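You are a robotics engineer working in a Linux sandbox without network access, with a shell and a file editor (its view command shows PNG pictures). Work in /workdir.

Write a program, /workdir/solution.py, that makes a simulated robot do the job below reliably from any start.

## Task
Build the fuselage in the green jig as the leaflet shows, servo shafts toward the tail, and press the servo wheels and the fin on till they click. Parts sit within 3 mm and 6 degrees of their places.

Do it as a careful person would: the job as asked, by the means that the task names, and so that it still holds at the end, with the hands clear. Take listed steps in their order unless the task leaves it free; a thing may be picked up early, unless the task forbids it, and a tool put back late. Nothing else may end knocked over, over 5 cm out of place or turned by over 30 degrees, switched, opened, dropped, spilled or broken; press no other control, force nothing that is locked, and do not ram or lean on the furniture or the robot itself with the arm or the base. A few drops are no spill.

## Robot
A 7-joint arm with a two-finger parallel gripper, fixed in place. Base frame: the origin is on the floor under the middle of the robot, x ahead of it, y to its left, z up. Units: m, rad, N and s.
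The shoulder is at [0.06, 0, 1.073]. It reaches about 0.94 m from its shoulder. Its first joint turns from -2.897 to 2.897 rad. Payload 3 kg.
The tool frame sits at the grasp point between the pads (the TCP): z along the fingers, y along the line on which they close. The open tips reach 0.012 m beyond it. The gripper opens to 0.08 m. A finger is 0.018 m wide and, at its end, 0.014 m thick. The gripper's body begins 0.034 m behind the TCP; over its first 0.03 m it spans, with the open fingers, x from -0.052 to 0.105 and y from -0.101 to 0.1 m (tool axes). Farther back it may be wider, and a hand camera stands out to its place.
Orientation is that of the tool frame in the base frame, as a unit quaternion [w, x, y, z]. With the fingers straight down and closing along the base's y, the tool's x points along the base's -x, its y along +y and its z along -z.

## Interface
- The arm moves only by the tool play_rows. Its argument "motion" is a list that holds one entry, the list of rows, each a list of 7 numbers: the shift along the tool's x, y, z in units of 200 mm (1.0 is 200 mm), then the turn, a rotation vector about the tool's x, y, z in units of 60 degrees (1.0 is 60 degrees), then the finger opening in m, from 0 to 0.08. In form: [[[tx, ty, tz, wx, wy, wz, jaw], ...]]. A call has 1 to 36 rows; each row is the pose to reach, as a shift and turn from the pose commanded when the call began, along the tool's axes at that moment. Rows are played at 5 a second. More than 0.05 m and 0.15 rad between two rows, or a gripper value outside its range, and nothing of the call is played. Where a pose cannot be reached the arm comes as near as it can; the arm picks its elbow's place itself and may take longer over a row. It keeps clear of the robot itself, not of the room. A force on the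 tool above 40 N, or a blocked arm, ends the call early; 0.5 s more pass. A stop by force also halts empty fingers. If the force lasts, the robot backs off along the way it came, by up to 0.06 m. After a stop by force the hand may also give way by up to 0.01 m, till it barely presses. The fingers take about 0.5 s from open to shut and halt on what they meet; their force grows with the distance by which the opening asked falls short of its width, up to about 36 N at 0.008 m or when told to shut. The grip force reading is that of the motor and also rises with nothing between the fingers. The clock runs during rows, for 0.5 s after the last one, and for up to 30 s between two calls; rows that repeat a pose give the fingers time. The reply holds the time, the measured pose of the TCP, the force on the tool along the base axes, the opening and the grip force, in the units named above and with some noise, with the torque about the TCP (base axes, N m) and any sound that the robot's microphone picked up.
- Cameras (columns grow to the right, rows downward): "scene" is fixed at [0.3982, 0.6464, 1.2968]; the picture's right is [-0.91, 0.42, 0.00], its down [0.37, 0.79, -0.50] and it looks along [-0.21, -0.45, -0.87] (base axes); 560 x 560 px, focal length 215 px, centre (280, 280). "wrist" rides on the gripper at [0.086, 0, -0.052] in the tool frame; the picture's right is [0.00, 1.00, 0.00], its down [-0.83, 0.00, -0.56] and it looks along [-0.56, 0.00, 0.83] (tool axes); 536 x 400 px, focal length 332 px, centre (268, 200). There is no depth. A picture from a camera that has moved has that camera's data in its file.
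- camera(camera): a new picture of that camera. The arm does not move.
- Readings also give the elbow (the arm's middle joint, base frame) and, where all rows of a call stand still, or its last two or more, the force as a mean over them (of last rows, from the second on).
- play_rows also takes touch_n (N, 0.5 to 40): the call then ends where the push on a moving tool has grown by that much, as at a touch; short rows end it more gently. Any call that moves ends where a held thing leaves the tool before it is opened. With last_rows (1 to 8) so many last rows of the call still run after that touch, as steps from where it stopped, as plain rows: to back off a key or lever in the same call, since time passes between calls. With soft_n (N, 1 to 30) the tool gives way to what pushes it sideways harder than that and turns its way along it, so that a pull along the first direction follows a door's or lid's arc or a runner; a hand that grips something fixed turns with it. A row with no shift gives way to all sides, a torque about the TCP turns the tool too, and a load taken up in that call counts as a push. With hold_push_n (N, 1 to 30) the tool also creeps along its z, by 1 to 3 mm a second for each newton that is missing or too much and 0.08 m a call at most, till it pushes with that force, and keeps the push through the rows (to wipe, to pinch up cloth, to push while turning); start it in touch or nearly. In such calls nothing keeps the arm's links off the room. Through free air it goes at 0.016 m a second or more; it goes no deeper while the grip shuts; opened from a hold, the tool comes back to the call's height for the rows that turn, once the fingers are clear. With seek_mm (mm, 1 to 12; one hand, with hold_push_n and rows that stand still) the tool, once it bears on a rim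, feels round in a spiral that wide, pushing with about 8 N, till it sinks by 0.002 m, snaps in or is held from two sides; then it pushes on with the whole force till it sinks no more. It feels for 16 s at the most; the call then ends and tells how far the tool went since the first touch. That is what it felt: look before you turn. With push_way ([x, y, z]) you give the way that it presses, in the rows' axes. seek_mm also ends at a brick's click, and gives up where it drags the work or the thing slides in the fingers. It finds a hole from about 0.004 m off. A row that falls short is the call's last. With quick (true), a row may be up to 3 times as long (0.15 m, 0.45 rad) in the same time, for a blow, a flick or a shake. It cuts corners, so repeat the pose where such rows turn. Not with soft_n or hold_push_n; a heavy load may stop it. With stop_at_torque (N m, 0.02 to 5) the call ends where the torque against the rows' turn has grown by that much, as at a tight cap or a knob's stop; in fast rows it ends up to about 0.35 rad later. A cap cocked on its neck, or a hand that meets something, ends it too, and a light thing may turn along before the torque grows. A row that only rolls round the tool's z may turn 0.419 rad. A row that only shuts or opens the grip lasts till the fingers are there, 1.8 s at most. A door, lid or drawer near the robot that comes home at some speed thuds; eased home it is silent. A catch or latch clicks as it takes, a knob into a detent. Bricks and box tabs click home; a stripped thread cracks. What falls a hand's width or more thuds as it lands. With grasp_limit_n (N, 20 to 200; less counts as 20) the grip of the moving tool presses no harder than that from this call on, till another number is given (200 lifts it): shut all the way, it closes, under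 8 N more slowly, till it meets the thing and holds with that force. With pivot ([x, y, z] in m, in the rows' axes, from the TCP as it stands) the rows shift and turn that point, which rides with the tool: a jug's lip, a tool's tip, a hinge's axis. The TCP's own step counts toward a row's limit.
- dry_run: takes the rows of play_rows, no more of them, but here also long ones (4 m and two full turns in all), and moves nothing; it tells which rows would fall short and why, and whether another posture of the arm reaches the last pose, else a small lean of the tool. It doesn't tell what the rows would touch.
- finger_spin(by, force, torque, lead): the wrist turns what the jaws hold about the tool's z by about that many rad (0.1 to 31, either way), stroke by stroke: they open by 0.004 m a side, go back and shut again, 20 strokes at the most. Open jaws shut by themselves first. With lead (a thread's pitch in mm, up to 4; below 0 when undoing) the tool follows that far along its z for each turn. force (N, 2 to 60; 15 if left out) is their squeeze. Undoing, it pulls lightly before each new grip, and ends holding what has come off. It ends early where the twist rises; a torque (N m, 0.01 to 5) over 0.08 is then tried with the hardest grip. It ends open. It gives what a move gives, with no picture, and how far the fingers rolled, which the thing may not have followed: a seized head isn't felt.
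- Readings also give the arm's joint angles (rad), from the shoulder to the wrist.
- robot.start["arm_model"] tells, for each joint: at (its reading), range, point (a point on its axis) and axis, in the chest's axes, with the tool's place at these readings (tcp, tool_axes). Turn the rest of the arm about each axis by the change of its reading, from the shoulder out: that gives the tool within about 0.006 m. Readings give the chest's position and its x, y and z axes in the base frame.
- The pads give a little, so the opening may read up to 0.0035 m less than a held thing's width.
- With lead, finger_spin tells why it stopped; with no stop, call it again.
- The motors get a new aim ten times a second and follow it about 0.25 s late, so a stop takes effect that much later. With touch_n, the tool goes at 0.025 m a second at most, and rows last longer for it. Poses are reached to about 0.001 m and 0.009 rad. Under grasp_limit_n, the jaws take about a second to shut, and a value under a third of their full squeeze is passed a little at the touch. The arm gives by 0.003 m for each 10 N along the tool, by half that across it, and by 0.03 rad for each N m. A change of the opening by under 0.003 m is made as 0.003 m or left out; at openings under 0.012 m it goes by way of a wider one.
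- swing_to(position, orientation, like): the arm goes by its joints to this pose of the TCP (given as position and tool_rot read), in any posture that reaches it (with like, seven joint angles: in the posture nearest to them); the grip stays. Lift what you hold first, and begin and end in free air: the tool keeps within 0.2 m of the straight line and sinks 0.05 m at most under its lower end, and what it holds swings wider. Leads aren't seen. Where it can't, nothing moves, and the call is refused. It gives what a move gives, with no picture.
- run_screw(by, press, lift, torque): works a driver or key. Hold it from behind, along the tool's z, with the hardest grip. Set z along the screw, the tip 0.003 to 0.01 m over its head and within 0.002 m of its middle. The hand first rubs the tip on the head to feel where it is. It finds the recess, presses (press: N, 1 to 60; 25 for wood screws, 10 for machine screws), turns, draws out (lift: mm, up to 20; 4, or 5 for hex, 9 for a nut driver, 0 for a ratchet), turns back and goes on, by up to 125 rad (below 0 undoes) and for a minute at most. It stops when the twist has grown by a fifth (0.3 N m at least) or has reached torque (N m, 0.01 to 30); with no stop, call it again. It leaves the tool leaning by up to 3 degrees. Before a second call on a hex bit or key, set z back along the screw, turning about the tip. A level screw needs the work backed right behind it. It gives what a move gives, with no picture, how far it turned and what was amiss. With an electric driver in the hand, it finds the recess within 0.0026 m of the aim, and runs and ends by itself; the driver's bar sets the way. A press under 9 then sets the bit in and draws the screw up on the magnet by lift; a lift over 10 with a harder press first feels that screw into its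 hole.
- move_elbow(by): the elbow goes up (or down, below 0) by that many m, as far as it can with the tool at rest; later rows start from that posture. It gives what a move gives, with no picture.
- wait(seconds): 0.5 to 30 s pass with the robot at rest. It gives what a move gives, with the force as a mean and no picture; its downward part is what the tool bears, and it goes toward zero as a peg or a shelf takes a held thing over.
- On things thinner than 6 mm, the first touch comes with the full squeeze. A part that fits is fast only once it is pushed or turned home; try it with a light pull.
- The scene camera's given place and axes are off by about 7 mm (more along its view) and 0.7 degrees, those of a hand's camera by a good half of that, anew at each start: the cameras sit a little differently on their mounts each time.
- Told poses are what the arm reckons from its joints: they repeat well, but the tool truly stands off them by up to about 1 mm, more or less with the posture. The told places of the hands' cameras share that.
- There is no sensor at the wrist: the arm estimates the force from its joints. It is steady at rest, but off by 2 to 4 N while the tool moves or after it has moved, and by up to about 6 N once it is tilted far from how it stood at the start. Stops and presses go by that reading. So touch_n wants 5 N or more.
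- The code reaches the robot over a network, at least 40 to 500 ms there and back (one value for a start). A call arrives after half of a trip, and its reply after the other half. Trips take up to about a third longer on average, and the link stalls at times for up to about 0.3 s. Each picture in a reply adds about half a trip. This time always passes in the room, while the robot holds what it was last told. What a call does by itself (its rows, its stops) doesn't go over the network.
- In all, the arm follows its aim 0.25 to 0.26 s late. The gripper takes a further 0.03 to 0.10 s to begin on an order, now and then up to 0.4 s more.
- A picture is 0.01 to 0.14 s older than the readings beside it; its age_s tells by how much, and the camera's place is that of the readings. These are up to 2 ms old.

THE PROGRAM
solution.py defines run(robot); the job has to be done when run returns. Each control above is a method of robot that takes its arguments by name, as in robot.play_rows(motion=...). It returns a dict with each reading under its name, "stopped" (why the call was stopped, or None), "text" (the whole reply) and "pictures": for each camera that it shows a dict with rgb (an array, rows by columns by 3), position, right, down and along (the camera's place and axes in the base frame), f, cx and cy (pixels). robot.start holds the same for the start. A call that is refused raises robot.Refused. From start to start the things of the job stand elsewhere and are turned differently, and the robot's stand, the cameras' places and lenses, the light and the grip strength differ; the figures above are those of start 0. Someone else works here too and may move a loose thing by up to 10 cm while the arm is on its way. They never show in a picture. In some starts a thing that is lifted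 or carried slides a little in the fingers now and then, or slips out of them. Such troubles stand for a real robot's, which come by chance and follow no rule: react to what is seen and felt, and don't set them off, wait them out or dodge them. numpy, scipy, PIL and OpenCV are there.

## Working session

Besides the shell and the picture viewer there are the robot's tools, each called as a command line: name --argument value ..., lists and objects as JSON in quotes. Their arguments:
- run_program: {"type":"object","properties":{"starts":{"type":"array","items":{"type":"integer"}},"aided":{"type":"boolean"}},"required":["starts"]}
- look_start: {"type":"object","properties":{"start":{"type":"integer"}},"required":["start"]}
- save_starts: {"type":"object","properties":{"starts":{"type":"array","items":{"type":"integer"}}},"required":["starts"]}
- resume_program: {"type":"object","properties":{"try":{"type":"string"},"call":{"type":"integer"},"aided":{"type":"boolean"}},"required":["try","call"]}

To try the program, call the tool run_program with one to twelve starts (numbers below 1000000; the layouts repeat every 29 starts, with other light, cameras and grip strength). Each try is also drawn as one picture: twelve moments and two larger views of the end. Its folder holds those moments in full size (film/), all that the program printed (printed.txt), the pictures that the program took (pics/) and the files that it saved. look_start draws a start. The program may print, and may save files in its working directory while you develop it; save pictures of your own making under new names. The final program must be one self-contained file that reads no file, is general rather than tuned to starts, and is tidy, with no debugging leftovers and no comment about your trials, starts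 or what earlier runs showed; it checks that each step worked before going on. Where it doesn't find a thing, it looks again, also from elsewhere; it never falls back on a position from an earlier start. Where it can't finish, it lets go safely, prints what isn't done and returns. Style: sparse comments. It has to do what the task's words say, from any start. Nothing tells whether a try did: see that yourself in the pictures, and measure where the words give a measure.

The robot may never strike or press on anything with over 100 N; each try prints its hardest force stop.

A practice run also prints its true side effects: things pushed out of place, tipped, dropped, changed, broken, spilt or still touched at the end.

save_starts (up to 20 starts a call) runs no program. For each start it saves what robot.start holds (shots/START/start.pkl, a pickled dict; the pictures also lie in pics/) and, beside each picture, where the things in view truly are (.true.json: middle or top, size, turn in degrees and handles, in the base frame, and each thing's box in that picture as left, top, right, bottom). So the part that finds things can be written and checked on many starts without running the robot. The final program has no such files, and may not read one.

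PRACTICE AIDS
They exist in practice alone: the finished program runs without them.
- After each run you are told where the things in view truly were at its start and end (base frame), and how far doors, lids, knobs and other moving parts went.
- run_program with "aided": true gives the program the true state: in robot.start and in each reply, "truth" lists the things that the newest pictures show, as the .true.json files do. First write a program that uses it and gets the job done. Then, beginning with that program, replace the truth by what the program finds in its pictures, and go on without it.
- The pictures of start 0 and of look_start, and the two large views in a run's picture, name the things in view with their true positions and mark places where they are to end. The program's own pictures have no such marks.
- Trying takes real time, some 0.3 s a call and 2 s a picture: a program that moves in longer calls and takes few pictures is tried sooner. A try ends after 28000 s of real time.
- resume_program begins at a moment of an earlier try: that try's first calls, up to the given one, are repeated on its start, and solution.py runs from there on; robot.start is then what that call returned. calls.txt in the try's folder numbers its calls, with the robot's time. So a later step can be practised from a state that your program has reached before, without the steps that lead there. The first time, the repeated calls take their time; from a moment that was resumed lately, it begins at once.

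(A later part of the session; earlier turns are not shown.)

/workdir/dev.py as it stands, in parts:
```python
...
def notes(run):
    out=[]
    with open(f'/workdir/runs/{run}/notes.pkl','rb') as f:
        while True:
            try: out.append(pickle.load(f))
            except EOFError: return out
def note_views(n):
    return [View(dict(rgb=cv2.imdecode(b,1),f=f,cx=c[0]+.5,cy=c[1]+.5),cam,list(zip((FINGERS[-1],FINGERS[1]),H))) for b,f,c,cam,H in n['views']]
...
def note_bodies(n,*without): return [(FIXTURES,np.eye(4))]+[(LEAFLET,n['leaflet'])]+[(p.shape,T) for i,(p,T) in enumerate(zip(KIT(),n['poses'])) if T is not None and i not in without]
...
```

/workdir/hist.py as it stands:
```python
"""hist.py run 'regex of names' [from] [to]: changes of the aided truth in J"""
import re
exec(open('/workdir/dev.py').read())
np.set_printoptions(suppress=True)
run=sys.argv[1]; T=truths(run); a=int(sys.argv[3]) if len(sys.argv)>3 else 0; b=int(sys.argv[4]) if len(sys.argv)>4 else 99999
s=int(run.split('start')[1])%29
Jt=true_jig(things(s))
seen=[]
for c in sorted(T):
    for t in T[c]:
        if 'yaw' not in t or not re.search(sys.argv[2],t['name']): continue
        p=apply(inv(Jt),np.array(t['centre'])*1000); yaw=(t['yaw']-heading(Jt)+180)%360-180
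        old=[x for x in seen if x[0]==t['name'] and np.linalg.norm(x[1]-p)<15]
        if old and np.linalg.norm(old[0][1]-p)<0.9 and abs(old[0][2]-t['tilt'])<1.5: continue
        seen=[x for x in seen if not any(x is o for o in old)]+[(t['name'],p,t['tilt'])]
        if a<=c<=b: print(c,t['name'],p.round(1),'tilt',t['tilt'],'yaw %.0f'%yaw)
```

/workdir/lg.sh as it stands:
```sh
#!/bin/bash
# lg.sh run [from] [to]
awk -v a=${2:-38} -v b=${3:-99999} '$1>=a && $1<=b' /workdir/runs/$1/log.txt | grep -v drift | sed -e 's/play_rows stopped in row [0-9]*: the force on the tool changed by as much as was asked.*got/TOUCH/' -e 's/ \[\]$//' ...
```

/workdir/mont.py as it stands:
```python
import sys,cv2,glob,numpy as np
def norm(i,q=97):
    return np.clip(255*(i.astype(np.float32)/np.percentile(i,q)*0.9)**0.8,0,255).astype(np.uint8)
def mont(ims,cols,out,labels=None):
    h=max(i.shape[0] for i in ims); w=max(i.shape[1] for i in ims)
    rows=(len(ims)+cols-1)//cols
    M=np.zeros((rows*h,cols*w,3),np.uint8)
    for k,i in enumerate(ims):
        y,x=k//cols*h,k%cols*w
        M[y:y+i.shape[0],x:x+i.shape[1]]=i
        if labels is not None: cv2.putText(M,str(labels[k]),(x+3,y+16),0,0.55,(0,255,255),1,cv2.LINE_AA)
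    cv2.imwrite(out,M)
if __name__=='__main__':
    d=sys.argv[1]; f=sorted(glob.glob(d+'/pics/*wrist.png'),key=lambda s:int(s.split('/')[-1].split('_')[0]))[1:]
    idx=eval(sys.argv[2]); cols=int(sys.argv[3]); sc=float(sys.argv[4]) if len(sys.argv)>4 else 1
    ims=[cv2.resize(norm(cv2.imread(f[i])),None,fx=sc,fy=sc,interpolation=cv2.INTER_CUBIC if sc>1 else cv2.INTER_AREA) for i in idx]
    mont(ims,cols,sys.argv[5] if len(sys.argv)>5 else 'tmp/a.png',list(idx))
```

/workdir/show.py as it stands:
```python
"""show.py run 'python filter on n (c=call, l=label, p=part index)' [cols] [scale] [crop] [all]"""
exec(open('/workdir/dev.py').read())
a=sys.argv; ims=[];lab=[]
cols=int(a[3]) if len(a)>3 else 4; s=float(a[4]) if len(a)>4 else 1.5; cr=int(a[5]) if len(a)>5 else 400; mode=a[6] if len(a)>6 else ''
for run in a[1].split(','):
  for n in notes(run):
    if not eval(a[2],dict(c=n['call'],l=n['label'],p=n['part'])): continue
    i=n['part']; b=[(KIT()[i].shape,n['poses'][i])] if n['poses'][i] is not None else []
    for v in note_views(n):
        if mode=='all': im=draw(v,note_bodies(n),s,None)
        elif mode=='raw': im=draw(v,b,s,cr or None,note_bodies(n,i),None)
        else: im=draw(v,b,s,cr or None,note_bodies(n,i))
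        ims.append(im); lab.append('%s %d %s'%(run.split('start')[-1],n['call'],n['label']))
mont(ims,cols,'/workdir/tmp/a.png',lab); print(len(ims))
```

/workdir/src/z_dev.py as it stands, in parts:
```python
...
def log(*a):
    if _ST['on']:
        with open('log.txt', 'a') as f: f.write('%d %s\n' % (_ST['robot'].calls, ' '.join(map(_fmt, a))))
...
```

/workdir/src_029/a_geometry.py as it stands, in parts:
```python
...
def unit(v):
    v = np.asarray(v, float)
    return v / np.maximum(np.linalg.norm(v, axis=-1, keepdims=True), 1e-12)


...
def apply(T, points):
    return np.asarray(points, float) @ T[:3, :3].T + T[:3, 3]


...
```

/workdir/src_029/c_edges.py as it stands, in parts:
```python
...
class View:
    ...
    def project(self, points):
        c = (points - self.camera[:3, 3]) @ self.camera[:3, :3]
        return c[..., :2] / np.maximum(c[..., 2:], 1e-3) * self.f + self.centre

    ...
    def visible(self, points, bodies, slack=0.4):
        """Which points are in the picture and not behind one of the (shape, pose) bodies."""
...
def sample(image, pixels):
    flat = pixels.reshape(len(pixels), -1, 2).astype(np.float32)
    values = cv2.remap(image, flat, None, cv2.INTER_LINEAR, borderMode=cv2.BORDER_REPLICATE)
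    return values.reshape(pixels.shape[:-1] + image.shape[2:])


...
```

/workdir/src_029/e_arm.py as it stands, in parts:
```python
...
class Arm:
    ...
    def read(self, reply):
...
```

```bash
cd /workdir; W=130 ./lg.sh 031_start134 970 1012 | grep -v -E "drift|firm" | head -70; python3 hist.py 031_start134 "dowel|side" 974 1012 | head -40;  python3 show.py 031_start134 "p==14 and 976<c<1002" 4 0.8 0 all
```

```text
970 lined up [.3 .4 -.1|-.1 -.1 .3]
971 pushed 84.43 [0, -.1, .5] [-84.4 -.3 -.8|-.1 -.1 .2]
973 in hand False [.1 -.1 .1|0 -.5 .1]
973 base side .00 [-.1 0 -.1|0 0 0]
973 base side .00 [-.2 0 0|0 0 0]
974 pushed 68.16 [-1.3, -.7, 0] [-68.2 -.4 -.6|-.1 0 .2]
976 in hand False [0 -.1 .1|0 0 0]
976 base side .00 [-.1 0 -.1|0 0 0]
976 base side .00 [-.2 0 0|0 0 0]
976 entered False [[0, 0, 0], [0, 0, 0]]
977 pushed 23.24 [-2.6, 1.3, .2] [-23.2 -.3 -.3|-.1 .4 .1]
979 in hand False [.1 -.1 .1|0 -.2 .1]
979 base side .00 [-.1 0 -.1|0 0 0]
979 base side .49 [-.3 .2 .2|.2 .1 0]
980 !! play_rows TOUCH 
980 pushed 13.51 [-3.0, 1.6, 1.3] [-13.5 0 -.3|.4 .1 -.3]
982 in hand False [0 -.2 0|0 .5 .2]
982 base side .00 [-.1 0 -.1|0 0 0]
982 base side .43 [.3 .5 .3|.8 .1 -.1]
982 entered True [[0, 0, 0], [.6, -.3, .1]]
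985 in hand False [0 -.1 0|0 .2 .1]
985 base side .00 [-.1 0 -.1|0 0 0]
985 base side .28 [-.1 .5 .4|5.4 .4 -.1]
986 pushed 22.78 [-.9, 1.0, -1.0] [-22.8 -.2 .6|0 0 .2]
988 in hand False [0 -.1 0|0 -.1 .1]
988 base side .00 [-.1 0 -.1|0 0 0]
988 base side .24 [.8 .7 .7|5.6 -.1 -.7]
989 pushed 10.65 [-4.0, .2, 1.0] [-10.7 -.1 -.3|-.5 -.1 .2]
991 in hand False [0 -.2 0|0 .6 .2]
991 base side .00 [-.1 0 -.1|0 0 0]
991 base side .27 [1.1 .7 .7|1.2 -.3 -.8]
991 entered False [[0, 0, 0], [0, 4.2, .2]]
994 in hand False [0 -.1 0|0 .1 .1]
994 base side .00 [-.1 0 -.1|0 0 0]
994 base side .14 [.7 .5 .8|4.7 -.6 -.9]
995 pushed 23.22 [-.2, .6, 1.2] [-23.2 -.1 -.2|-.4 .2 .1]
997 in hand False [0 -.1 0|0 0 .1]
997 base side .00 [-.1 0 -.1|0 0 0]
997 base side .22 [0 .9 1.0|4.8 -.8 -.5]
998 !! play_rows TOUCH 
998 pushed 12.71 [-2.9, .3, 1.4] [-12.7 0 -.3|-.4 0 .1]
1000 in hand False [0 -.2 0|0 .3 .2]
1000 base side .00 [-.1 0 -.1|0 0 0]
1000 base side .36 [0 .2 1.0|-1.2 -.5 .1]
1000 entered True [[0, 0, 0], [.3, 4.8, .3]]
1003 in hand False [0 -.1 0|0 0 .1]
1003 base side .00 [-.1 0 -.1|0 0 0]
1003 base side .24 [-1.3 -.1 1.2|1.1 -.4 .5]
1007 in hand False [0 -.1 0|0 -.9 .2]
1007 base side .00 [-.1 0 -.1|0 0 0]
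1007 base side .00 [-1.3 -.1 1.2|1.1 -.4 .5]
1010 in hand False [0 -.1 0|0 -.8 .1]
1010 base side .00 [-.1 0 -.1|0 0 0]
1010 base side .00 [-1.3 -.1 1.2|1.1 -.4 .5]
1011 lined up [.2 -.3 -.2|.1 -.1 .3]
1012 pushed 84.81 [.3, 0, .4] [-84.8 -.3 -.9|.2 -.1 .3]
974 wing dowel [107. -68.  73.] tilt 13 yaw -180
974 fuselage side [135. -31.  51.] tilt 1 yaw 0
977 wing dowel [107. -23.  74.] tilt 13 yaw -180
977 fuselage side [135. -31.  50.] tilt 1 yaw 0
980 wing dowel [107. -14.  74.] tilt 13 yaw -179
980 fuselage side [135. -30.  51.] tilt 1 yaw 0
980 fuselage side [135.  34.  49.] tilt 7 yaw 0
983 wing dowel [107. -27.  74.] tilt 13 yaw -179
983 fuselage side [135. -33.  51.] tilt 5 yaw 0
983 fuselage side [135.  30.  49.] tilt 0 yaw 0
984 fuselage side [135. -33.  50.] tilt 5 yaw 0
986 wing dowel [107. -25.  74.] tilt 13 yaw -180
986 fuselage side [135. -32.  50.] tilt 3 yaw 0
986 fuselage side [135.  31.  49.] tilt 2 yaw 0
989 wing dowel [108. -13.  75.] tilt 12 yaw -180
989 fuselage side [135. -29.  51.] tilt 3 yaw 0
989 fuselage side [135.  35.  49.] tilt 8 yaw 0
990 fuselage side [135. -29.  52.] tilt 3 yaw 0
992 wing dowel [107. -27.  75.] tilt 12 yaw -180
992 fuselage side [135. -33.  51.] tilt 5 yaw 0
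992 fuselage side [135.  30.  49.] tilt 0 yaw 0
993 wing dowel [107. -26.  75.] tilt 12 yaw -180
993 fuselage side [135.  31.  49.] tilt 0 yaw 0
995 wing dowel [107. -25.  73.] tilt 12 yaw -180
995 fuselage side [135. -32.  49.] tilt 3 yaw 0
995 fuselage side [135.  31.  49.] tilt 2 yaw 0
998 wing dowel [107. -15.  73.] tilt 12 yaw -180
998 fuselage side [135. -30.  50.] tilt 1 yaw 0
998 fuselage side [135.  34.  49.] tilt 6 yaw 0
1001 wing dowel [107. -26.  74.] tilt 12 yaw -180
1001 fuselage side [135. -33.  50.] tilt 4 yaw 0
1001 fuselage side [135.  31.  49.] tilt 0 yaw 0
1004 wing dowel [107. -92.  74.] tilt 12 yaw -180
1004 fuselage side [135. -32.  49.] tilt 3 yaw 0
1005 wing dowel [107. -96.  74.] tilt 12 yaw -180
1008 wing dowel [106. -93.  74.] tilt 13 yaw -180
1011 wing dowel [106. -86.  74.] tilt 13 yaw -180
8
```

View /workdir/tmp/a.png

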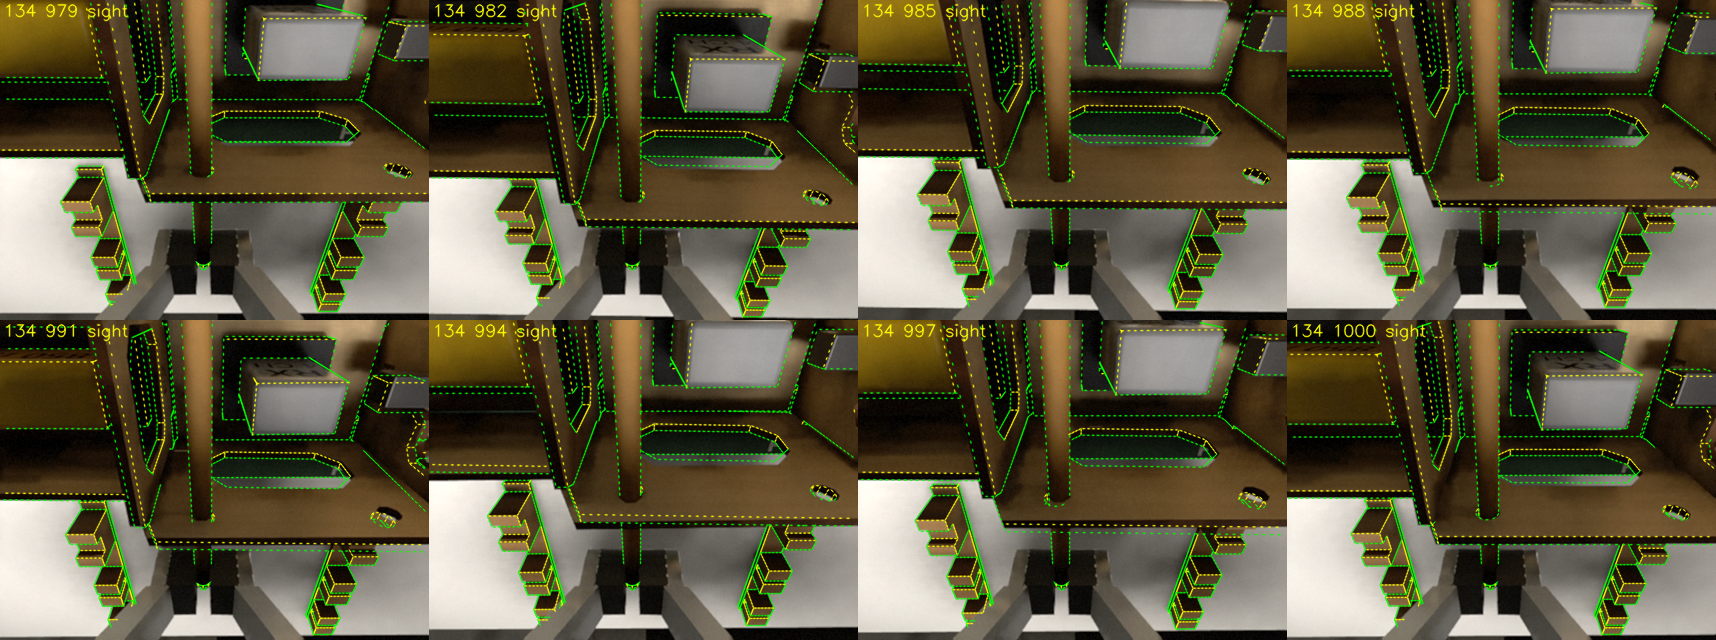

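```bash
cd /workdir; for d in runs/029_* runs/031_*; do echo -n "${d##*start}: "; awk '/ plan dowel/{printf " |"} /entered/{printf " %s", ($3=="True"?"S":"o"); if ($0 ~ /[ \[](3|4|5|6)\.[0-9],/) printf "!"}' $d/log.txt; echo; done; python3 hist.py 031_start134 "dowel|side" 1060 1098 | tail -32; for r in 029_start111 029_start112 029_start113 029_start114 029_start116 029_start118 029_start120 029_start121 029_start122 031_start125 031_start126 031_start128 031_start129 031_start130 031_start131; do echo -n "$r: "; python3 hist.py $r dowel | awk '{gsub(/[\[\]]/," ");} $6>68 && $6<78 && ($5>-90 && $5<90) {printf "%s:%s ", int($5), $6}' | cut -c1-200; echo; done
```

```text
111:  | o o | o o
112:  | o o | o o
113:  | o o | o o
114:  | o o | o o
115:  | o o | o o
116:  | o o | o o
117:  | o o | o o
118:  | o o | o o
119:  | o o | o o
120:  | o o | o o
121:  | o o | o o
122:  | o o | o o
123: 
124:  | | o o |
125:  | | o o | | o o
126:  | | o o | | o S! S! o
127:  | | o o | | o o
128:  | | o o | | o o
129:  | | o o | | o o
130:  | | o o | | o o
131:  | | o o | | o o
132:  | | o o
133: 
134:  | | o S o! S! o o! S! S o S S S |
1081 fuselage side [134. -58.  60.] tilt 2 yaw -5
1081 fuselage side [140.   5.  69.] tilt 5 yaw -6
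1083 wing dowel [105. -39.  89.] tilt 23 yaw -178
1083 fuselage side [133. -58.  60.] tilt 2 yaw -6
1084 wing dowel [106. -39.  89.] tilt 23 yaw -178
1086 wing dowel [106. -39.  90.] tilt 23 yaw -177
1086 fuselage side [134. -57.  61.] tilt 2 yaw -5
1087 wing dowel [106. -38.  90.] tilt 23 yaw -177
1088 wing dowel [106. -39.  90.] tilt 23 yaw -177
1089 wing dowel [ 106. -100.   90.] tilt 23 yaw -177
1089 fuselage side [ 132. -100.   61.] tilt 23 yaw 5
1089 fuselage side [133. -39.  80.] tilt 16 yaw 5
1090 wing dowel [ 106. -107.   90.] tilt 23 yaw -177
1090 fuselage side [ 130. -105.   62.] tilt 28 yaw 6
1090 fuselage side [131. -46.  86.] tilt 22 yaw 6
1091 fuselage side [131. -45.  86.] tilt 22 yaw 6
1092 wing dowel [  31. -104.   86.] tilt 25 yaw -177
1092 fuselage side [  59. -109.   60.] tilt 15 yaw -5
1092 fuselage side [ 74. -44.  68.] tilt 14 yaw -4
1094 wing dowel [-58. -97.  81.] tilt 11 yaw -180
1094 fuselage side [ -34. -115.   54.] tilt 7 yaw -15
1094 fuselage side [  2. -45.  51.] tilt 42 yaw -13
1095 wing dowel [-58. -98.  81.] tilt 11 yaw -180
1096 wing dowel [  27. -188.   72.] tilt 14 yaw -178
1096 fuselage side [  53. -189.   46.] tilt 15 yaw -2
1096 fuselage side [ 32. -64.  28.] tilt 100 yaw 13
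1097 wing dowel [  25. -189.   63.] tilt 18 yaw -180
1097 fuselage side [  52. -189.   38.] tilt 16 yaw -2
1097 fuselage side [ 44. -65.  42.] tilt 77 yaw 12
1098 wing dowel [  25. -177.   62.] tilt 7 yaw -180
1098 fuselage side [  52. -180.   39.] tilt 2 yaw -3
1098 fuselage side [ 41. -57.  30.] tilt 107 yaw 8
029_start111: 84:73. 85:72. 85:73. 68:73. 22:72. 9:72. 0:72. 0:72. 0:72. 0:72. 84:73. 68:72. 22:72. 0:72. 10:72. -3:72. 0:72. -6:72. 0:72. -5:72. 0:72. -4:72. -4:72. -4:72. 0:72. 0:72. -1:72. 0:72. 0:72. 0:72. 0:72

029_start112: 83:72. 68:72. 22:72. 9:72. 0:72. 0:72. 1:72. 0:72. 0:72. 0:72. 85:73. 68:72. 68:72. 23:72. 0:72. 10:72. -1:72. 0:72. -3:72. 0:72. -1:72. 1:72. 0:72. 0:72. -1:72. 1:72. 0:72. 

029_start113: 84:73. 68:73. 67:73. 22:73. 22:72. 9:72. 0:72. 0:72. 0:72. 0:72. -85:72. -84:73. -69:73. 2:72. -23:73. 5:72. -23:73. -10:72. 7:72. 0:72. 10:72. 8:72. -1:72. 7:72. 0:72. 7:72. -1:72. 0:72. 0:72. 0:72. 

029_start114: 84:73. 67:72. 21:72. 22:72. 9:72. 9:72. 0:73. 0:72. 0:72. 0:72. 86:72. 68:73. 68:72. 24:73. -3:72. 24:73. 12:73. -5:72. 0:72. -7:72. 1:72. -6:72. 2:72. -5:72. 2:72. 2:72. -1:72. 0:72. 0:72. 0:72. 0:72

029_start116: -84:72. -68:73. -22:73. -9:72. 0:72. -1:72. 85:72. 84:72. 68:73. -2:72. 23:72. 10:72. -5:72. 0:72. -6:72. 0:72. 0:72. -5:72. 1:72. -1:72. 0:72. -1:72. 1:72. 0:72. 0:72. 1:72. 1:72. 0:72. 1:72. -1:72. 

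029_start118: 84:73. 68:73. 67:73. 22:73. 22:72. 9:72. 10:72. 0:72. 1:72. 0:72. 1:72. 85:73. 84:72. 67:72. 0:72. 22:72. 9:72. -3:72. -3:72. 0:72. -6:72. 0:72. -5:72. 1:72. 1:72. -4:72. 0:72. 0:72. 1:72. 1:72. 0:72.

029_start120: 84:72. 67:73. 67:72. 21:73. 22:72. 9:72. -1:72. 0:72. 84:73. 68:73. -1:72. 24:72. -3:72. 11:72. -2:72. 0:72. -3:72. 1:72. -2:72. 0:72. 0:72. 1:72. 0:72. 0:72. 0:72. 0:72. 0:72. 

029_start121: 85:72. 84:72. 85:72. 84:72. 68:72. 23:72. 10:72. 0:72. 1:72. 1:72. 2:72. 1:72. 0:72. 1:72. 84:73. 84:72. 68:72. 0:72. 23:73. -3:72. 23:73. 9:72. -4:72. 0:72. -5:72. 0:72. -4:72. 0:72. 1:72. -3:72. 0:7

029_start122: -84:72. -84:73. -67:74. -22:73. -23:73. -9:72. 0:72. 0:72. 0:72. 0:72. 85:72. 84:72. 67:73. 22:73. -4:72. -2:72. 9:72. -7:72. 10:73. -6:72. 10:72. 0:73. -11:72. 4:72. -7:72. 3:72. 4:72. 0:72. 0:72. 0:

031_start125: -2:76. -1:76. -85:72. -85:73. -68:72. -69:72. -23:73. -10:73. 0:72. -1:72. -85:73. -67:72. -67:73. -22:73. 2:72. -10:72. 5:72. 0:72. 7:72. -1:72. -2:72. 6:72. 0:72. 1:72. -1:72. 1:72. 0:72. 0:72. 2:72

031_start126: -28:70. -85:73. -85:73. -68:72. -23:72. -10:72. 0:72. -1:72. 50:70. 50:69. -85:74. -84:74. -68:73. 2:73. -24:74. 6:73. -12:73. 10:73. -13:73. 9:73. 8:73. -24:73. 3:72. -21:75. 5:73. -12:76. 11:73. -12

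031_start128: 86:72. 87:72. 67:73. 22:72. 10:72. 0:72. 0:72. 1:72. 0:72. 1:72. 0:72. 84:73. 84:73. 67:73. 67:72. 24:72. 11:73. -3:72. 11:72. 0:72. -6:72. 0:72. -5:72. 1:72. -5:72. 0:72. 0:72. 0:72. 0:72. 1:72. 0:72

031_start129: 85:73. 68:73. 68:72. 23:73. 24:73. 10:73. 1:72. 2:72. 0:72. 1:72. 0:72. 1:72. -84:74. -67:74. 5:73. 4:73. -22:73. 6:72. -23:73. -10:72. 9:72. 0:72. 11:72. -1:72. 10:72. -2:72. 9:72. -1:72. -1:72. 0:72

031_start130: -11:76. -85:72. -85:73. -68:73. -67:73. -22:72. -9:72. 0:72. 0:72. 0:72. 0:72. 0:72. 0:72. -84:72. -84:73. -68:73. 1:72. 0:72. -23:73. 3:72. -9:73. 6:72. 0:73. 9:72. 0:72. 8:72. -1:72. 7:72. 0:72. -1:

031_start131: -84:73. -84:73. -67:72. -22:74. -9:72. 0:72. -85:72. -84:72. -67:72. -23:72. 0:72. -9:72. 3:72. 0:72. 4:72. 0:72. 3:72. 0:72. -1:72. 0:72. -1:72. 0:72. 
```

```bash
cd /workdir
cp -r src src_031; cat src/c_edges.py; cat > tmp/wh.py <<'E'
exec(open('/workdir/dev.py').read())
ims=[];lab=[]
def crop(v,T,k=5):
    c=v.project(apply(T,np.array([[0,0,7.2]])))[0]; r=30
    im=cv2.getRectSubPix(v.rgb,(2*r,2*r),tuple(map(float,c)))
    return Image.fromarray(cv2.resize(im,None,fx=2.2,fy=2.2,interpolation=cv2.INTER_CUBIC))
from PIL import Image
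for spec in '126:12:805 128:13:753 129:12:847 131:12:634 134:12:760 126:12:765 128:12:640 129:12:805 131:13:650 134:13:775 124:12:790 130:12:900'.split():
    s,p,c=spec.split(':'); run='031_start%s'%s
    ns=[n for n in notes(run) if n['part']==int(p) and n['call']<=int(c) and n['label']=='inspect']
    if not ns: continue
    n=ns[-1]
    for v in note_views(n)[:2]: ims.append(crop(v,n['poses'][n['part']])); lab.append('%s %d'%(s,n['call']))
W=ims[0].size[0]; out=Image.new('RGB',(W*10,W*3))
for k,im in enumerate(ims): out.paste(im,(k%10*W,k//10*W))
out.save('tmp/a.png'); print(lab)
E
python3 tmp/wh.py
```

```text
# ---------------------------------------------------------------- pictures

class View:
    """A picture, the pose of its camera, and the bodies of the hand that show in it."""

    def __init__(self, picture, camera, hand=()):
        self.rgb = np.asarray(picture['rgb'])
        self.f = picture['f']
        self.centre = np.array([picture['cx'], picture['cy']]) - 0.5
        self.size = np.array(self.rgb.shape[1::-1])
        self.camera = camera
        self.hand = list(hand)
        self.smooth = cv2.GaussianBlur(self.rgb.astype(np.float32), (0, 0), 0.6)

    def project(self, points):
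        c = (points - self.camera[:3, 3]) @ self.camera[:3, :3]
        return c[..., :2] / np.maximum(c[..., 2:], 1e-3) * self.f + self.centre

    def rays(self, pixels):
        flat = (np.asarray(pixels, float) - self.centre) / self.f
        return np.concatenate([flat, np.ones_like(flat[..., :1])], -1) @ self.camera[:3, :3].T

    def at_height(self, pixels, z):
        rays, eye = self.rays(pixels), self.camera[:3, 3]
        return eye + rays * (z - eye[2]) / np.minimum(rays[..., 2:], -1e-3)

    def inside(self, pixels, border=3):
        return ((pixels > border) & (pixels < self.size - 1 - border)).all(-1)

    def visible(self, points, bodies, slack=0.4):
        """Which points are in the picture and not behind one of the (shape, pose) bodies."""
        pixels = self.project(points)
        shown = self.inside(pixels)
        for shape, T in [(s, self.camera @ T) for s, T in self.hand] + list(bodies):
            back = inv(T)
            eye, local = apply(back, self.camera[:3, 3]), apply(back, points)
            for prism in shape.prisms:
                outline = self.project(apply(T, prism.corners))
                near = shown & ((pixels >= outline.min(0)) & (pixels <= outline.max(0))).all(1)
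                if near.any():
                    shown[near] = ~prism.hides(local[near], eye, slack)
        return shown


def sample(image, pixels):
    flat = pixels.reshape(len(pixels), -1, 2).astype(np.float32)
    values = cv2.remap(image, flat, None, cv2.INTER_LINEAR, borderMode=cv2.BORDER_REPLICATE)
    return values.reshape(pixels.shape[:-1] + image.shape[2:])


def contours(shape, eye, creases=True):
    """The edge samples that face an eye: indices, points, and whether they are on the rim."""
    sight = unit(eye - shape.points)
    d1, d2 = (shape.n1 * sight).sum(1), (shape.n2 * sight).sum(1)
    rim = (d1 > 0) != (d2 > 0)
    crease = (d1 > 0.08) & (d2 > 0.08) & (shape.bend < 0.87) & creases
    index = np.flatnonzero(rim | crease)
    rim, radius = rim[index], shape.radius[index, None]
    both = (shape.n1 + shape.n2)[index] / (1 + shape.bend[index, None])
    out = unit(np.cross(shape.tangent[index], sight[index]))
    out *= np.where((out * both).sum(1) < 0, -1, 1)[:, None]
    points = shape.points[index] + radius * (np.where(rim[:, None], out, unit(both)) - both)
    return index, points, out, rim


class Trace:
    """Where a body's edges should be in a view, and the steps in colour found near them."""

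    def __init__(self, view, shape, T, others=(), most=700):
        self.view = view
        index, points, out, rim = contours(shape, apply(inv(T), view.camera[:3, 3]))
        placed = apply(T, points)
        pixels = view.project(placed)
        along = view.project(placed + shape.tangent[index] @ T[:3, :3].T * 0.1) - pixels
        keep = view.inside(pixels) & (np.linalg.norm(along, axis=1) * 10 * shape.length[index] > 1.5)
        self.stride = 1 + int(keep.sum() // (2 * most))
        keep &= np.arange(len(keep)) % self.stride == 0
        keep[keep] = view.visible(placed[keep], [(shape, T), *others])
        self.index, self.points, self.rim = index[keep], points[keep], rim[keep]
        self.pixels, self.along = pixels[keep], unit(along[keep])
        self.normal = self.along @ np.array([[0, -1], [1, 0]])
        outward = view.project(placed[keep] + out[keep] @ T[:3, :3].T * 0.1) - self.pixels
        self.normal *= np.where((self.normal * outward).sum(1) < 0, -1, 1)[:, None]
        self.paint = shape.paint[self.index]
        self.weight = np.minimum(shape.share[self.index], 1) * np.where(self.rim, 1, 0.5)

    def __len__(self):
        return len(self.index)

    def search(self, reach, peaks=4):
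        """Finds the clearest steps in colour across each edge sample."""
        offsets = np.arange(-reach - 1.5, reach + 1.6, 0.5)
        line = self.pixels[:, None] + offsets[:, None] * self.normal[:, None]
        left, mid, right = (sample(self.view.smooth, line + s * self.along[:, None]) for s in (-1.3, 0, 1.3))
        colour = (left + mid + right) / 3
        slope = np.linalg.norm(colour[:, 2:] - colour[:, :-2], axis=2)
        sideways = np.linalg.norm(left - right, axis=2)[:, 2:-2] / 2.6
        a, b, c = slope[:, :-2], slope[:, 1:-1], slope[:, 2:]
        contrast = b / (colour[:, 2:-2].mean(2) + 25)
        strength = contrast ** 2 / (contrast ** 2 + 0.09 ** 2) * b ** 2 / (b ** 2 + 6 * sideways ** 2 + 4)
        strength *= (b > a) & (b >= c) & self.view.inside(line[:, 2:-2], 1)
        place = offsets[2:-2] + 0.25 * (a - c) / np.minimum(a + c - 2 * b, -1e-6)
        best = np.argsort(-strength * (1 + contrast) / (1 + (offsets[2:-2] / reach) ** 2), axis=1)[:, :peaks]
        self.found = np.clip(np.take_along_axis(place, best, 1), -reach - 1, reach + 1)
        self.strength = np.take_along_axis(strength, best, 1)

    def match(self, T, spread):
        """Per sample: the distance to the likeliest step, and how much it counts."""
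        moved = ((self.view.project(apply(T, self.points)) - self.pixels) * self.normal).sum(1)
        gaps = self.found - moved[:, None]
        likely = self.strength * np.exp(-0.5 * (gaps / spread) ** 2)
        total = likely.sum(1)
        self.fit = likely.max(1)
        return (likely * gaps).sum(1) / (total + 1e-9), self.weight * total / (total + 0.25)

    def jacobian(self, T):
        """Pixels across each edge for a step of the body along its own axes."""
        to_camera = inv(self.view.camera) @ T
        c = apply(to_camera, self.points)
        depth = c[:, 2:]
        gain = np.c_[self.normal, -(self.normal * c[:, :2] / depth).sum(1)] * self.view.f / depth
        gain = gain @ to_camera[:3, :3]
        return np.c_[gain, np.cross(self.points, gain)]


class Fit:
    """A body's pose, refined till its edges lie on those in the views."""

    def __init__(self, shape, guess, views, others=(), prior=None, reaches=(8, 4, 2.5), start=None):
        prior = stiffness(10, 10) if prior is None else prior
        self.pose = T = guess if start is None else start
        self.score, self.samples, self.information = 0.0, 0.0, np.zeros((6, 6))
        for reach in reaches:
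            self.traces = [t for t in (Trace(v, shape, T, others) for v in views) if len(t) > 3]
            if not self.traces:
                return
            for trace in self.traces:
                trace.search(reach)
            for spread in np.geomspace(reach / 2, max(reach / 5, 0.6), 6):
                H, g = np.zeros((6, 6)), np.zeros(6)
                for trace in self.traces:
                    gap, weight = trace.match(T, spread)
                    J = trace.jacobian(T)
                    weighted = J.T * weight / (0.5 + spread) ** 2
                    H += weighted @ J
                    g += weighted @ gap
                T = nudged(T, np.linalg.solve(H + prior, 1.3 * g + prior @ difference(T, guess)))
        for trace in self.traces:
            trace.match(T, 0.9)
        self.pose, self.information = T, H
        self.samples = sum(t.weight.sum() for t in self.traces)
        self.score = sum(t.weight @ t.fit for t in self.traces) / self.samples
['126 805', '126 805', '128 753', '128 753', '129 847', '129 847', '131 634', '131 634', '134 760', '134 760', '126 757', '126 757', '128 635', '128 635', '129 798', '129 798', '131 642', '131 642', '134 768', '134 768', '124 784', '124 784', '130 776', '130 776']
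```

View /workdir/tmp/a.png

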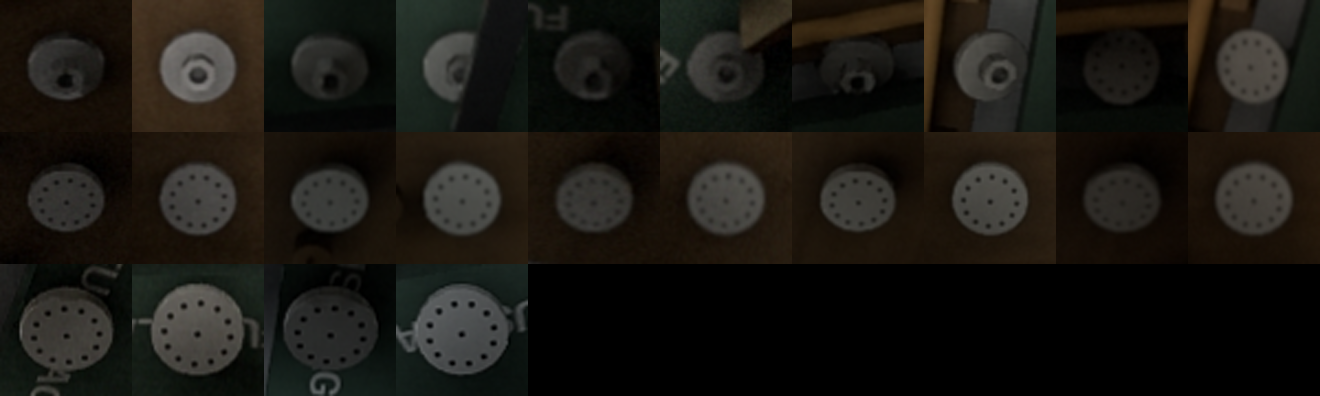

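```bash
cd /workdir; cat > tmp/wh2.py <<'E'
exec(open('/workdir/dev.py').read())
import glob
def feats(T,view,others):
    angles=np.arange(96)*math.pi/48
    facing=unit(view.camera[:3,3]-apply(T,np.array([0,0,7.2])))@T[:3,2]
    if abs(facing)<0.3: return None
    radii=np.array([2.5,3.5,4.5,5.5,7.5,8,8.5])[:,None]
    pts=apply(T,np.dstack([radii*np.cos(angles),radii*np.sin(angles),np.full((7,96),7.25+1.75*np.sign(facing))]))
    shown=view.visible(pts.reshape(-1,3),others).reshape(7,96)
    if shown.mean()<0.4: return None
    light=np.log(sample(view.smooth.mean(2),view.project(pts))+10)
    light=(light-np.median(light[shown]))*shown
    dots=np.abs((light[4:]*np.exp(12j*angles)).mean(1))/shown.mean()
    return facing,dots,np.abs(light[:4]).mean()/shown.mean()
rows=[]
for d in sorted(glob.glob('runs/031_*')+glob.glob('runs/029_*')+glob.glob('runs/020_start6[47]')):
    run=d[5:]
    for n in notes(run):
        if n['part'] in (12,13) and n['label']=='inspect':
            T=n['poses'][n['part']]
            fs=[feats(T,v,note_bodies(n,n['part'])) for v in note_views(n)]
            fs=[f for f in fs if f]
            if fs:
                vote=np.mean([np.sign(f[0])*(f[1].max()-0.4*f[2]) for f in fs])
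                rows.append((vote,run,n['call'],T[2,2],[(round(f[0],1),round(f[1].max(),3),round(f[2],3)) for f in fs], fs[0][1].argmax()))
rows.sort()
print(len(rows), np.bincount([r[-1] for r in rows]))
for r in rows[:42]: print('%.3f %s %d up %.2f'%r[:4],[tuple(map(float,x)) for x in r[4]])
print(np.percentile([r[0] for r in rows[42:]],[0,25,50,100]))
E
OMP_NUM_THREADS=1 python3 tmp/wh2.py
```

```text
121 [94  8 19]
-0.133 031_start127 795 up 1.00 [(0.8, 0.003, 0.457), (0.9, 0.003, 0.221)]
-0.123 031_start128 730 up 1.00 [(0.8, 0.014, 0.342), (0.8, 0.006, 0.325)]
-0.110 031_start126 782 up 1.00 [(0.8, 0.003, 0.297), (0.9, 0.004, 0.273)]
-0.101 031_start128 753 up 1.00 [(0.8, 0.003, 0.309), (0.9, 0.003, 0.212)]
-0.094 031_start131 612 up 1.00 [(0.8, 0.008, 0.231), (0.9, 0.012, 0.291)]
-0.090 031_start129 824 up 1.00 [(0.9, 0.038, 0.43), (1.0, 0.002, 0.117)]
-0.089 031_start129 847 up 1.00 [(0.8, 0.001, 0.257), (0.9, 0.014, 0.228)]
-0.087 031_start127 747 up 1.00 [(0.8, 0.008, 0.151), (0.9, 0.007, 0.318)]
-0.083 031_start126 805 up 1.00 [(0.8, 0.008, 0.25), (0.9, 0.004, 0.194)]
-0.082 031_start133 858 up 1.00 [(0.8, 0.011, 0.261), (1.0, 0.007, 0.194)]
-0.081 020_start67 535 up -0.00 [(0.8, 0.024, 0.263)]
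-0.080 031_start128 737 up 0.99 [(0.9, 0.006, 0.214), (0.9, 0.004, 0.211)]
-0.079 031_start131 634 up 1.00 [(0.9, 0.017, 0.22), (0.9, 0.003, 0.222)]
-0.078 031_start129 1071 up 1.00 [(0.9, 0.009, 0.262), (0.9, 0.01, 0.176)]
-0.074 031_start128 746 up 0.99 [(0.9, 0.006, 0.215), (0.9, 0.003, 0.179)]
-0.072 031_start126 789 up 1.00 [(0.8, 0.01, 0.231), (0.9, 0.001, 0.156)]
-0.069 031_start126 798 up 1.00 [(0.8, 0.005, 0.195), (0.9, 0.003, 0.169)]
-0.067 031_start129 840 up 1.00 [(0.9, 0.008, 0.171), (0.9, 0.002, 0.191)]
-0.067 020_start64 633 up -0.07 [(0.5, 0.006, 0.181)]
-0.066 031_start129 831 up 0.99 [(0.9, 0.004, 0.186), (0.9, 0.006, 0.169)]
-0.057 031_start131 627 up 0.94 [(0.7, 0.018, 0.127), (0.8, 0.004, 0.212)]
-0.040 031_start129 1157 up -0.00 [(0.4, 0.023, 0.158)]
-0.037 031_start125 674 up 0.63 [(0.4, 0.025, 0.155)]
-0.034 020_start64 627 up -0.37 [(0.3, 0.003, 0.092)]
-0.031 031_start125 681 up 0.63 [(0.3, 0.023, 0.139), (0.3, 0.013, 0.106)]
-0.020 031_start133 919 up -0.00 [(0.4, 0.006, 0.066)]
-0.012 031_start127 833 up 1.00 [(0.6, 0.002, 0.034)]
-0.010 031_start125 688 up 0.63 [(0.5, 0.035, 0.114)]
-0.009 020_start64 579 up 0.70 [(0.3, 0.004, 0.03), (0.4, 0.003, 0.032)]
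-0.004 020_start64 640 up -0.06 [(0.6, 0.002, 0.016)]
-0.003 031_start124 853 up 0.74 [(0.4, 0.01, 0.033)]
-0.002 020_start64 567 up 0.96 [(0.8, 0.02, 0.048), (0.9, 0.001, 0.016)]
-0.002 020_start64 646 up -0.06 [(0.7, 0.002, 0.011), (0.7, 0.002, 0.01)]
0.005 031_start124 870 up 0.73 [(0.4, 0.009, 0.03), (0.4, 0.033, 0.048)]
0.006 031_start128 702 up 0.42 [(0.4, 0.008, 0.029), (0.7, 0.03, 0.034)]
0.012 020_start67 541 up -0.00 [(-0.4, 0.007, 0.047)]
0.014 031_start133 774 up -0.43 [(-0.6, 0.007, 0.054)]
0.022 031_start127 906 up -0.10 [(-0.5, 0.011, 0.082)]
0.023 020_start64 573 up 0.70 [(0.8, 0.037, 0.035)]
0.024 029_start116 702 up 0.41 [(0.9, 0.054, 0.031), (0.5, 0.017, 0.028)]
0.025 031_start133 724 up 0.98 [(0.8, 0.034, 0.025), (0.8, 0.039, 0.031)]
0.026 029_start113 634 up 0.74 [(0.5, 0.036, 0.026)]
[0.02866603 0.04041285 0.07390164 0.1859461 ]
```

```bash
cd /workdir; sed -n 95,246p src/a_geometry.py; cat ed.py build.py
```

```text
# ---------------------------------------------------------------- solids

PRISM_AXES = {'x': np.array([EY, EZ, EX]).T, 'y': np.array([EX, EZ, EY]).T, 'z': np.eye(3)}


def rect(u0, u1, v0, v1):
    return [(u0, v0), (u1, v0), (u1, v1), (u0, v1)]


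def octagon(u0, u1, v0, v1, cut):
    return [(u0 + cut, v0), (u1 - cut, v0), (u1, v0 + cut), (u1, v1 - cut),
            (u1 - cut, v1), (u0 + cut, v1), (u0, v1 - cut), (u0, v0 + cut)]


def circle(u, v, radius, n=20):
    a = np.arange(n) * 2 * math.pi / n
    return np.c_[u + radius * np.cos(a), v + radius * np.sin(a)]


def mirrored(half):
    return list(half) + [(-u, v) for u, v in reversed(half)]


class Prism:
    """An outline with holes, drawn out along one axis; its edges may be rounded."""

    def __init__(self, paint, axis, lo, hi, outline, holes=(), radius=0.0, faint_foot=False):
        self.paint, self.lo, self.hi, self.radius, self.faint_foot = paint, lo, hi, radius, faint_foot
        self.side_paint = 'burnt' if paint in ('wood', 'ply') else paint
        self.axes = PRISM_AXES[axis]
        rings = []
        for k, ring in enumerate([outline, *holes]):
            ring = np.array(ring, float)
            after = np.roll(ring, -1, 0)
            area = (ring[:, 0] * after[:, 1] - ring[:, 1] * after[:, 0]).sum()
            rings.append(ring if (area > 0) == (k == 0) else ring[::-1])
        self.rings, self.a = rings, np.vstack(rings)
        self.b = np.vstack([np.roll(r, -1, 0) for r in rings])
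        self.normal = unit(self.b - self.a) @ np.array([[0, -1], [1, 0]])
        before = np.vstack([np.roll(r, 1, 0) for r in rings])
        self.normal_before = unit(self.a - before) @ np.array([[0, -1], [1, 0]])
        self.low = np.r_[self.a.min(0), lo]
        self.high = np.r_[self.a.max(0), hi]
        self.corners = np.array(list(itertools.product(*zip(self.low, self.high)))) @ self.axes.T

    def lift(self, uv, w):
        return np.c_[uv, np.broadcast_to(w, len(uv))] @ self.axes.T

    def edges(self):
        """Per edge: both ends and the normals of the two faces that meet there."""
        a0, a1 = self.lift(self.a, self.lo), self.lift(self.a, self.hi)
        b0, b1 = self.lift(self.b, self.lo), self.lift(self.b, self.hi)
        side, cap = self.lift(self.normal, 0), self.lift(0 * self.a, 1)
        return np.stack([np.vstack([a0, a1, a0]), np.vstack([b0, b1, a1]), np.vstack([side] * 3),
                         np.vstack([-cap, cap, self.lift(self.normal_before, 0)])], 1)

    def covers(self, uv):
        a, b = self.a[None], self.b[None]
        u, v = uv[:, None, 0], uv[:, None, 1]
        spans = (a[..., 1] > v) != (b[..., 1] > v)
        slope = (b[..., 0] - a[..., 0]) / (b[..., 1] - a[..., 1] + 1e-12)
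        return (spans & (u < a[..., 0] + (v - a[..., 1]) * slope)).sum(1) % 2 == 1

    def contains(self, points):
        p = points @ self.axes
        inside = ((p > self.low) & (p < self.high)).all(1)
        inside[inside] = self.covers(p[inside, :2])
        return inside

    def surface(self, gap):
        """Points and normals all over the faces."""
        def spaced(lo, hi):
            n = max(1, round((hi - lo) / gap))
            return lo + (np.arange(n) + 0.5) / n * (hi - lo)

        grid = np.array(list(itertools.product(*map(spaced, self.low[:2], self.high[:2]))))
        grid = grid[self.covers(grid)]
        points = [self.lift(grid, self.lo), self.lift(grid, self.hi)]
        normals = [self.lift(0 * grid, -1), self.lift(0 * grid, 1)]
        for a, b, n in zip(self.a, self.b, self.normal):
            length = np.linalg.norm(b - a)
            s, w = (m.ravel() for m in np.meshgrid(spaced(0, length), spaced(self.lo, self.hi)))
            points.append(self.lift(a + s[:, None] * (b - a) / length, w))
            normals.append(self.lift(np.tile(n, (len(s), 1)), 0))
        return np.vstack(points), np.vstack(normals)

    def hides(self, points, eye, slack):
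        """Which points lie more than slack behind the solid, seen from the eye."""
        p, e = points @ self.axes, eye @ self.axes
        ray = e - p
        first = (slack + self.radius) / np.linalg.norm(ray, axis=1)
        hidden = np.zeros(len(p), bool)
        if not self.lo <= e[2] <= self.hi:
            t = (np.clip(e[2], self.lo, self.hi) - p[:, 2]) / (ray[:, 2] + 1e-12)
            hidden = (t > first) & (t < 1)
            hidden[hidden] = self.covers(p[hidden, :2] + t[hidden, None] * ray[hidden, :2])
        front = ((e[:2] - self.a) * self.normal).sum(1) > 0
        a, n, along = self.a[front], self.normal[front], (self.b - self.a)[front]
        t = ((a * n).sum(1) - p[:, :2] @ n.T) / (ray[:, :2] @ n.T + 1e-12)
        w = p[:, 2:] + t * ray[:, 2:]
        s = (p[:, :2] @ along.T + t * (ray[:, :2] @ along.T) - (a * along).sum(1)) / (along ** 2).sum(1)
        crossing = (t > first[:, None]) & (t < 1) & (w > self.lo) & (w < self.hi) & (s >= 0) & (s <= 1)
        return hidden | crossing.any(1)


def box(paint, x0, x1, y0, y1, z0, z1, radius=0.0):
    return Prism(paint, 'z', z0, z1, rect(x0, x1, y0, y1), radius=radius)


def post(paint, x, y, radius, z0, z1, n=20):
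    return Prism(paint, 'z', z0, z1, circle(x, y, radius, n))


class Shape:
    """A rigid set of prisms, with sample points on its edges and faces."""

    def __init__(self, prisms, gap=2.0):
        self.prisms = prisms
        owner = np.concatenate([[k] * 3 * len(p.a) for k, p in enumerate(prisms)])
        edges = np.vstack([p.edges() for p in prisms])
        length = np.linalg.norm(edges[:, 1] - edges[:, 0], axis=1)
        count = np.maximum(1, np.round(length / gap)).astype(int)
        self.edge = np.repeat(np.arange(len(edges)), count)
        self.part_way = np.concatenate([(np.arange(n) + 0.5) / n for n in count])
        a, b, self.n1, self.n2 = edges[self.edge].transpose(1, 0, 2)
        self.points = a + self.part_way[:, None] * (b - a)
        self.tangent = unit(b - a)
        self.length = length[self.edge]
        faint = np.concatenate([np.repeat([p.faint_foot, False, False], len(p.a)) for p in prisms])
        self.share = (length / count / gap * np.where(faint, 0.15, 1))[self.edge]
        self.radius = np.array([p.radius for p in prisms])[owner[self.edge]]
        self.paint = np.array([p.paint for p in prisms])[owner[self.edge]]
        self.bend = (self.n1 * self.n2).sum(1)
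        self.corners = edges[:, 0]
        self.low, self.high = self.corners.min(0), self.corners.max(0)
        self.middle = (self.low + self.high) / 2
        faces = [p.surface(gap * 1.25) for p in prisms]
        skin, normal = (np.vstack(column) for column in zip(*faces))
        paint = np.concatenate([np.where(f[1] @ p.axes[:, 2], p.paint, p.side_paint) for p, f in zip(prisms, faces)])
        bare = ~self.contains(skin + 0.1 * normal)
        self.skin, self.skin_normal, self.skin_paint = skin[bare], normal[bare], paint[bare]
        self.cloud = np.vstack([self.skin, self.points[self.bend < 0.9]])

    def centre(self):
        grid = np.stack(np.meshgrid(*np.linspace(self.low, self.high, 61)[1::2].T), -1).reshape(-1, 3)
        return grid[self.contains(grid)].mean(0)

    def contains(self, points):
        return np.any([p.contains(points) for p in self.prisms], 0)
def edit(p,*pairs):
    p='/workdir/src/'+p; s=open(p).read()
    for a,b in pairs:
        assert a in s,(p,a)
        s=s.replace(a,b)
    open(p,'w').write(s)
def between(p,a,b,new):
    p='/workdir/src/'+p; s=open(p).read(); i=s.index(a); j=s.index(b,i) if b else len(s)
    open(p,'w').write(s[:i]+new+s[j:])
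import glob,sys
final=len(sys.argv)>1 and sys.argv[1]=='final'
out=''
for f in sorted(glob.glob('/workdir/src/*.py')):
    s=open(f).read()
    if final:
        if 'z_dev' in f: continue
        s=s.replace('builder = restore(robot) or Builder(robot)  # dev','builder = Builder(robot)')
        s=''.join(l for l in s.splitlines(True) if not l.rstrip().endswith('# dev'))
    out+=s
if len(sys.argv)>1 and not final: out+=open(sys.argv[1]).read()
compile(out,'solution.py','exec')
open('/workdir/solution.py','w').write(out); print(len(out.splitlines()),'lines')
```

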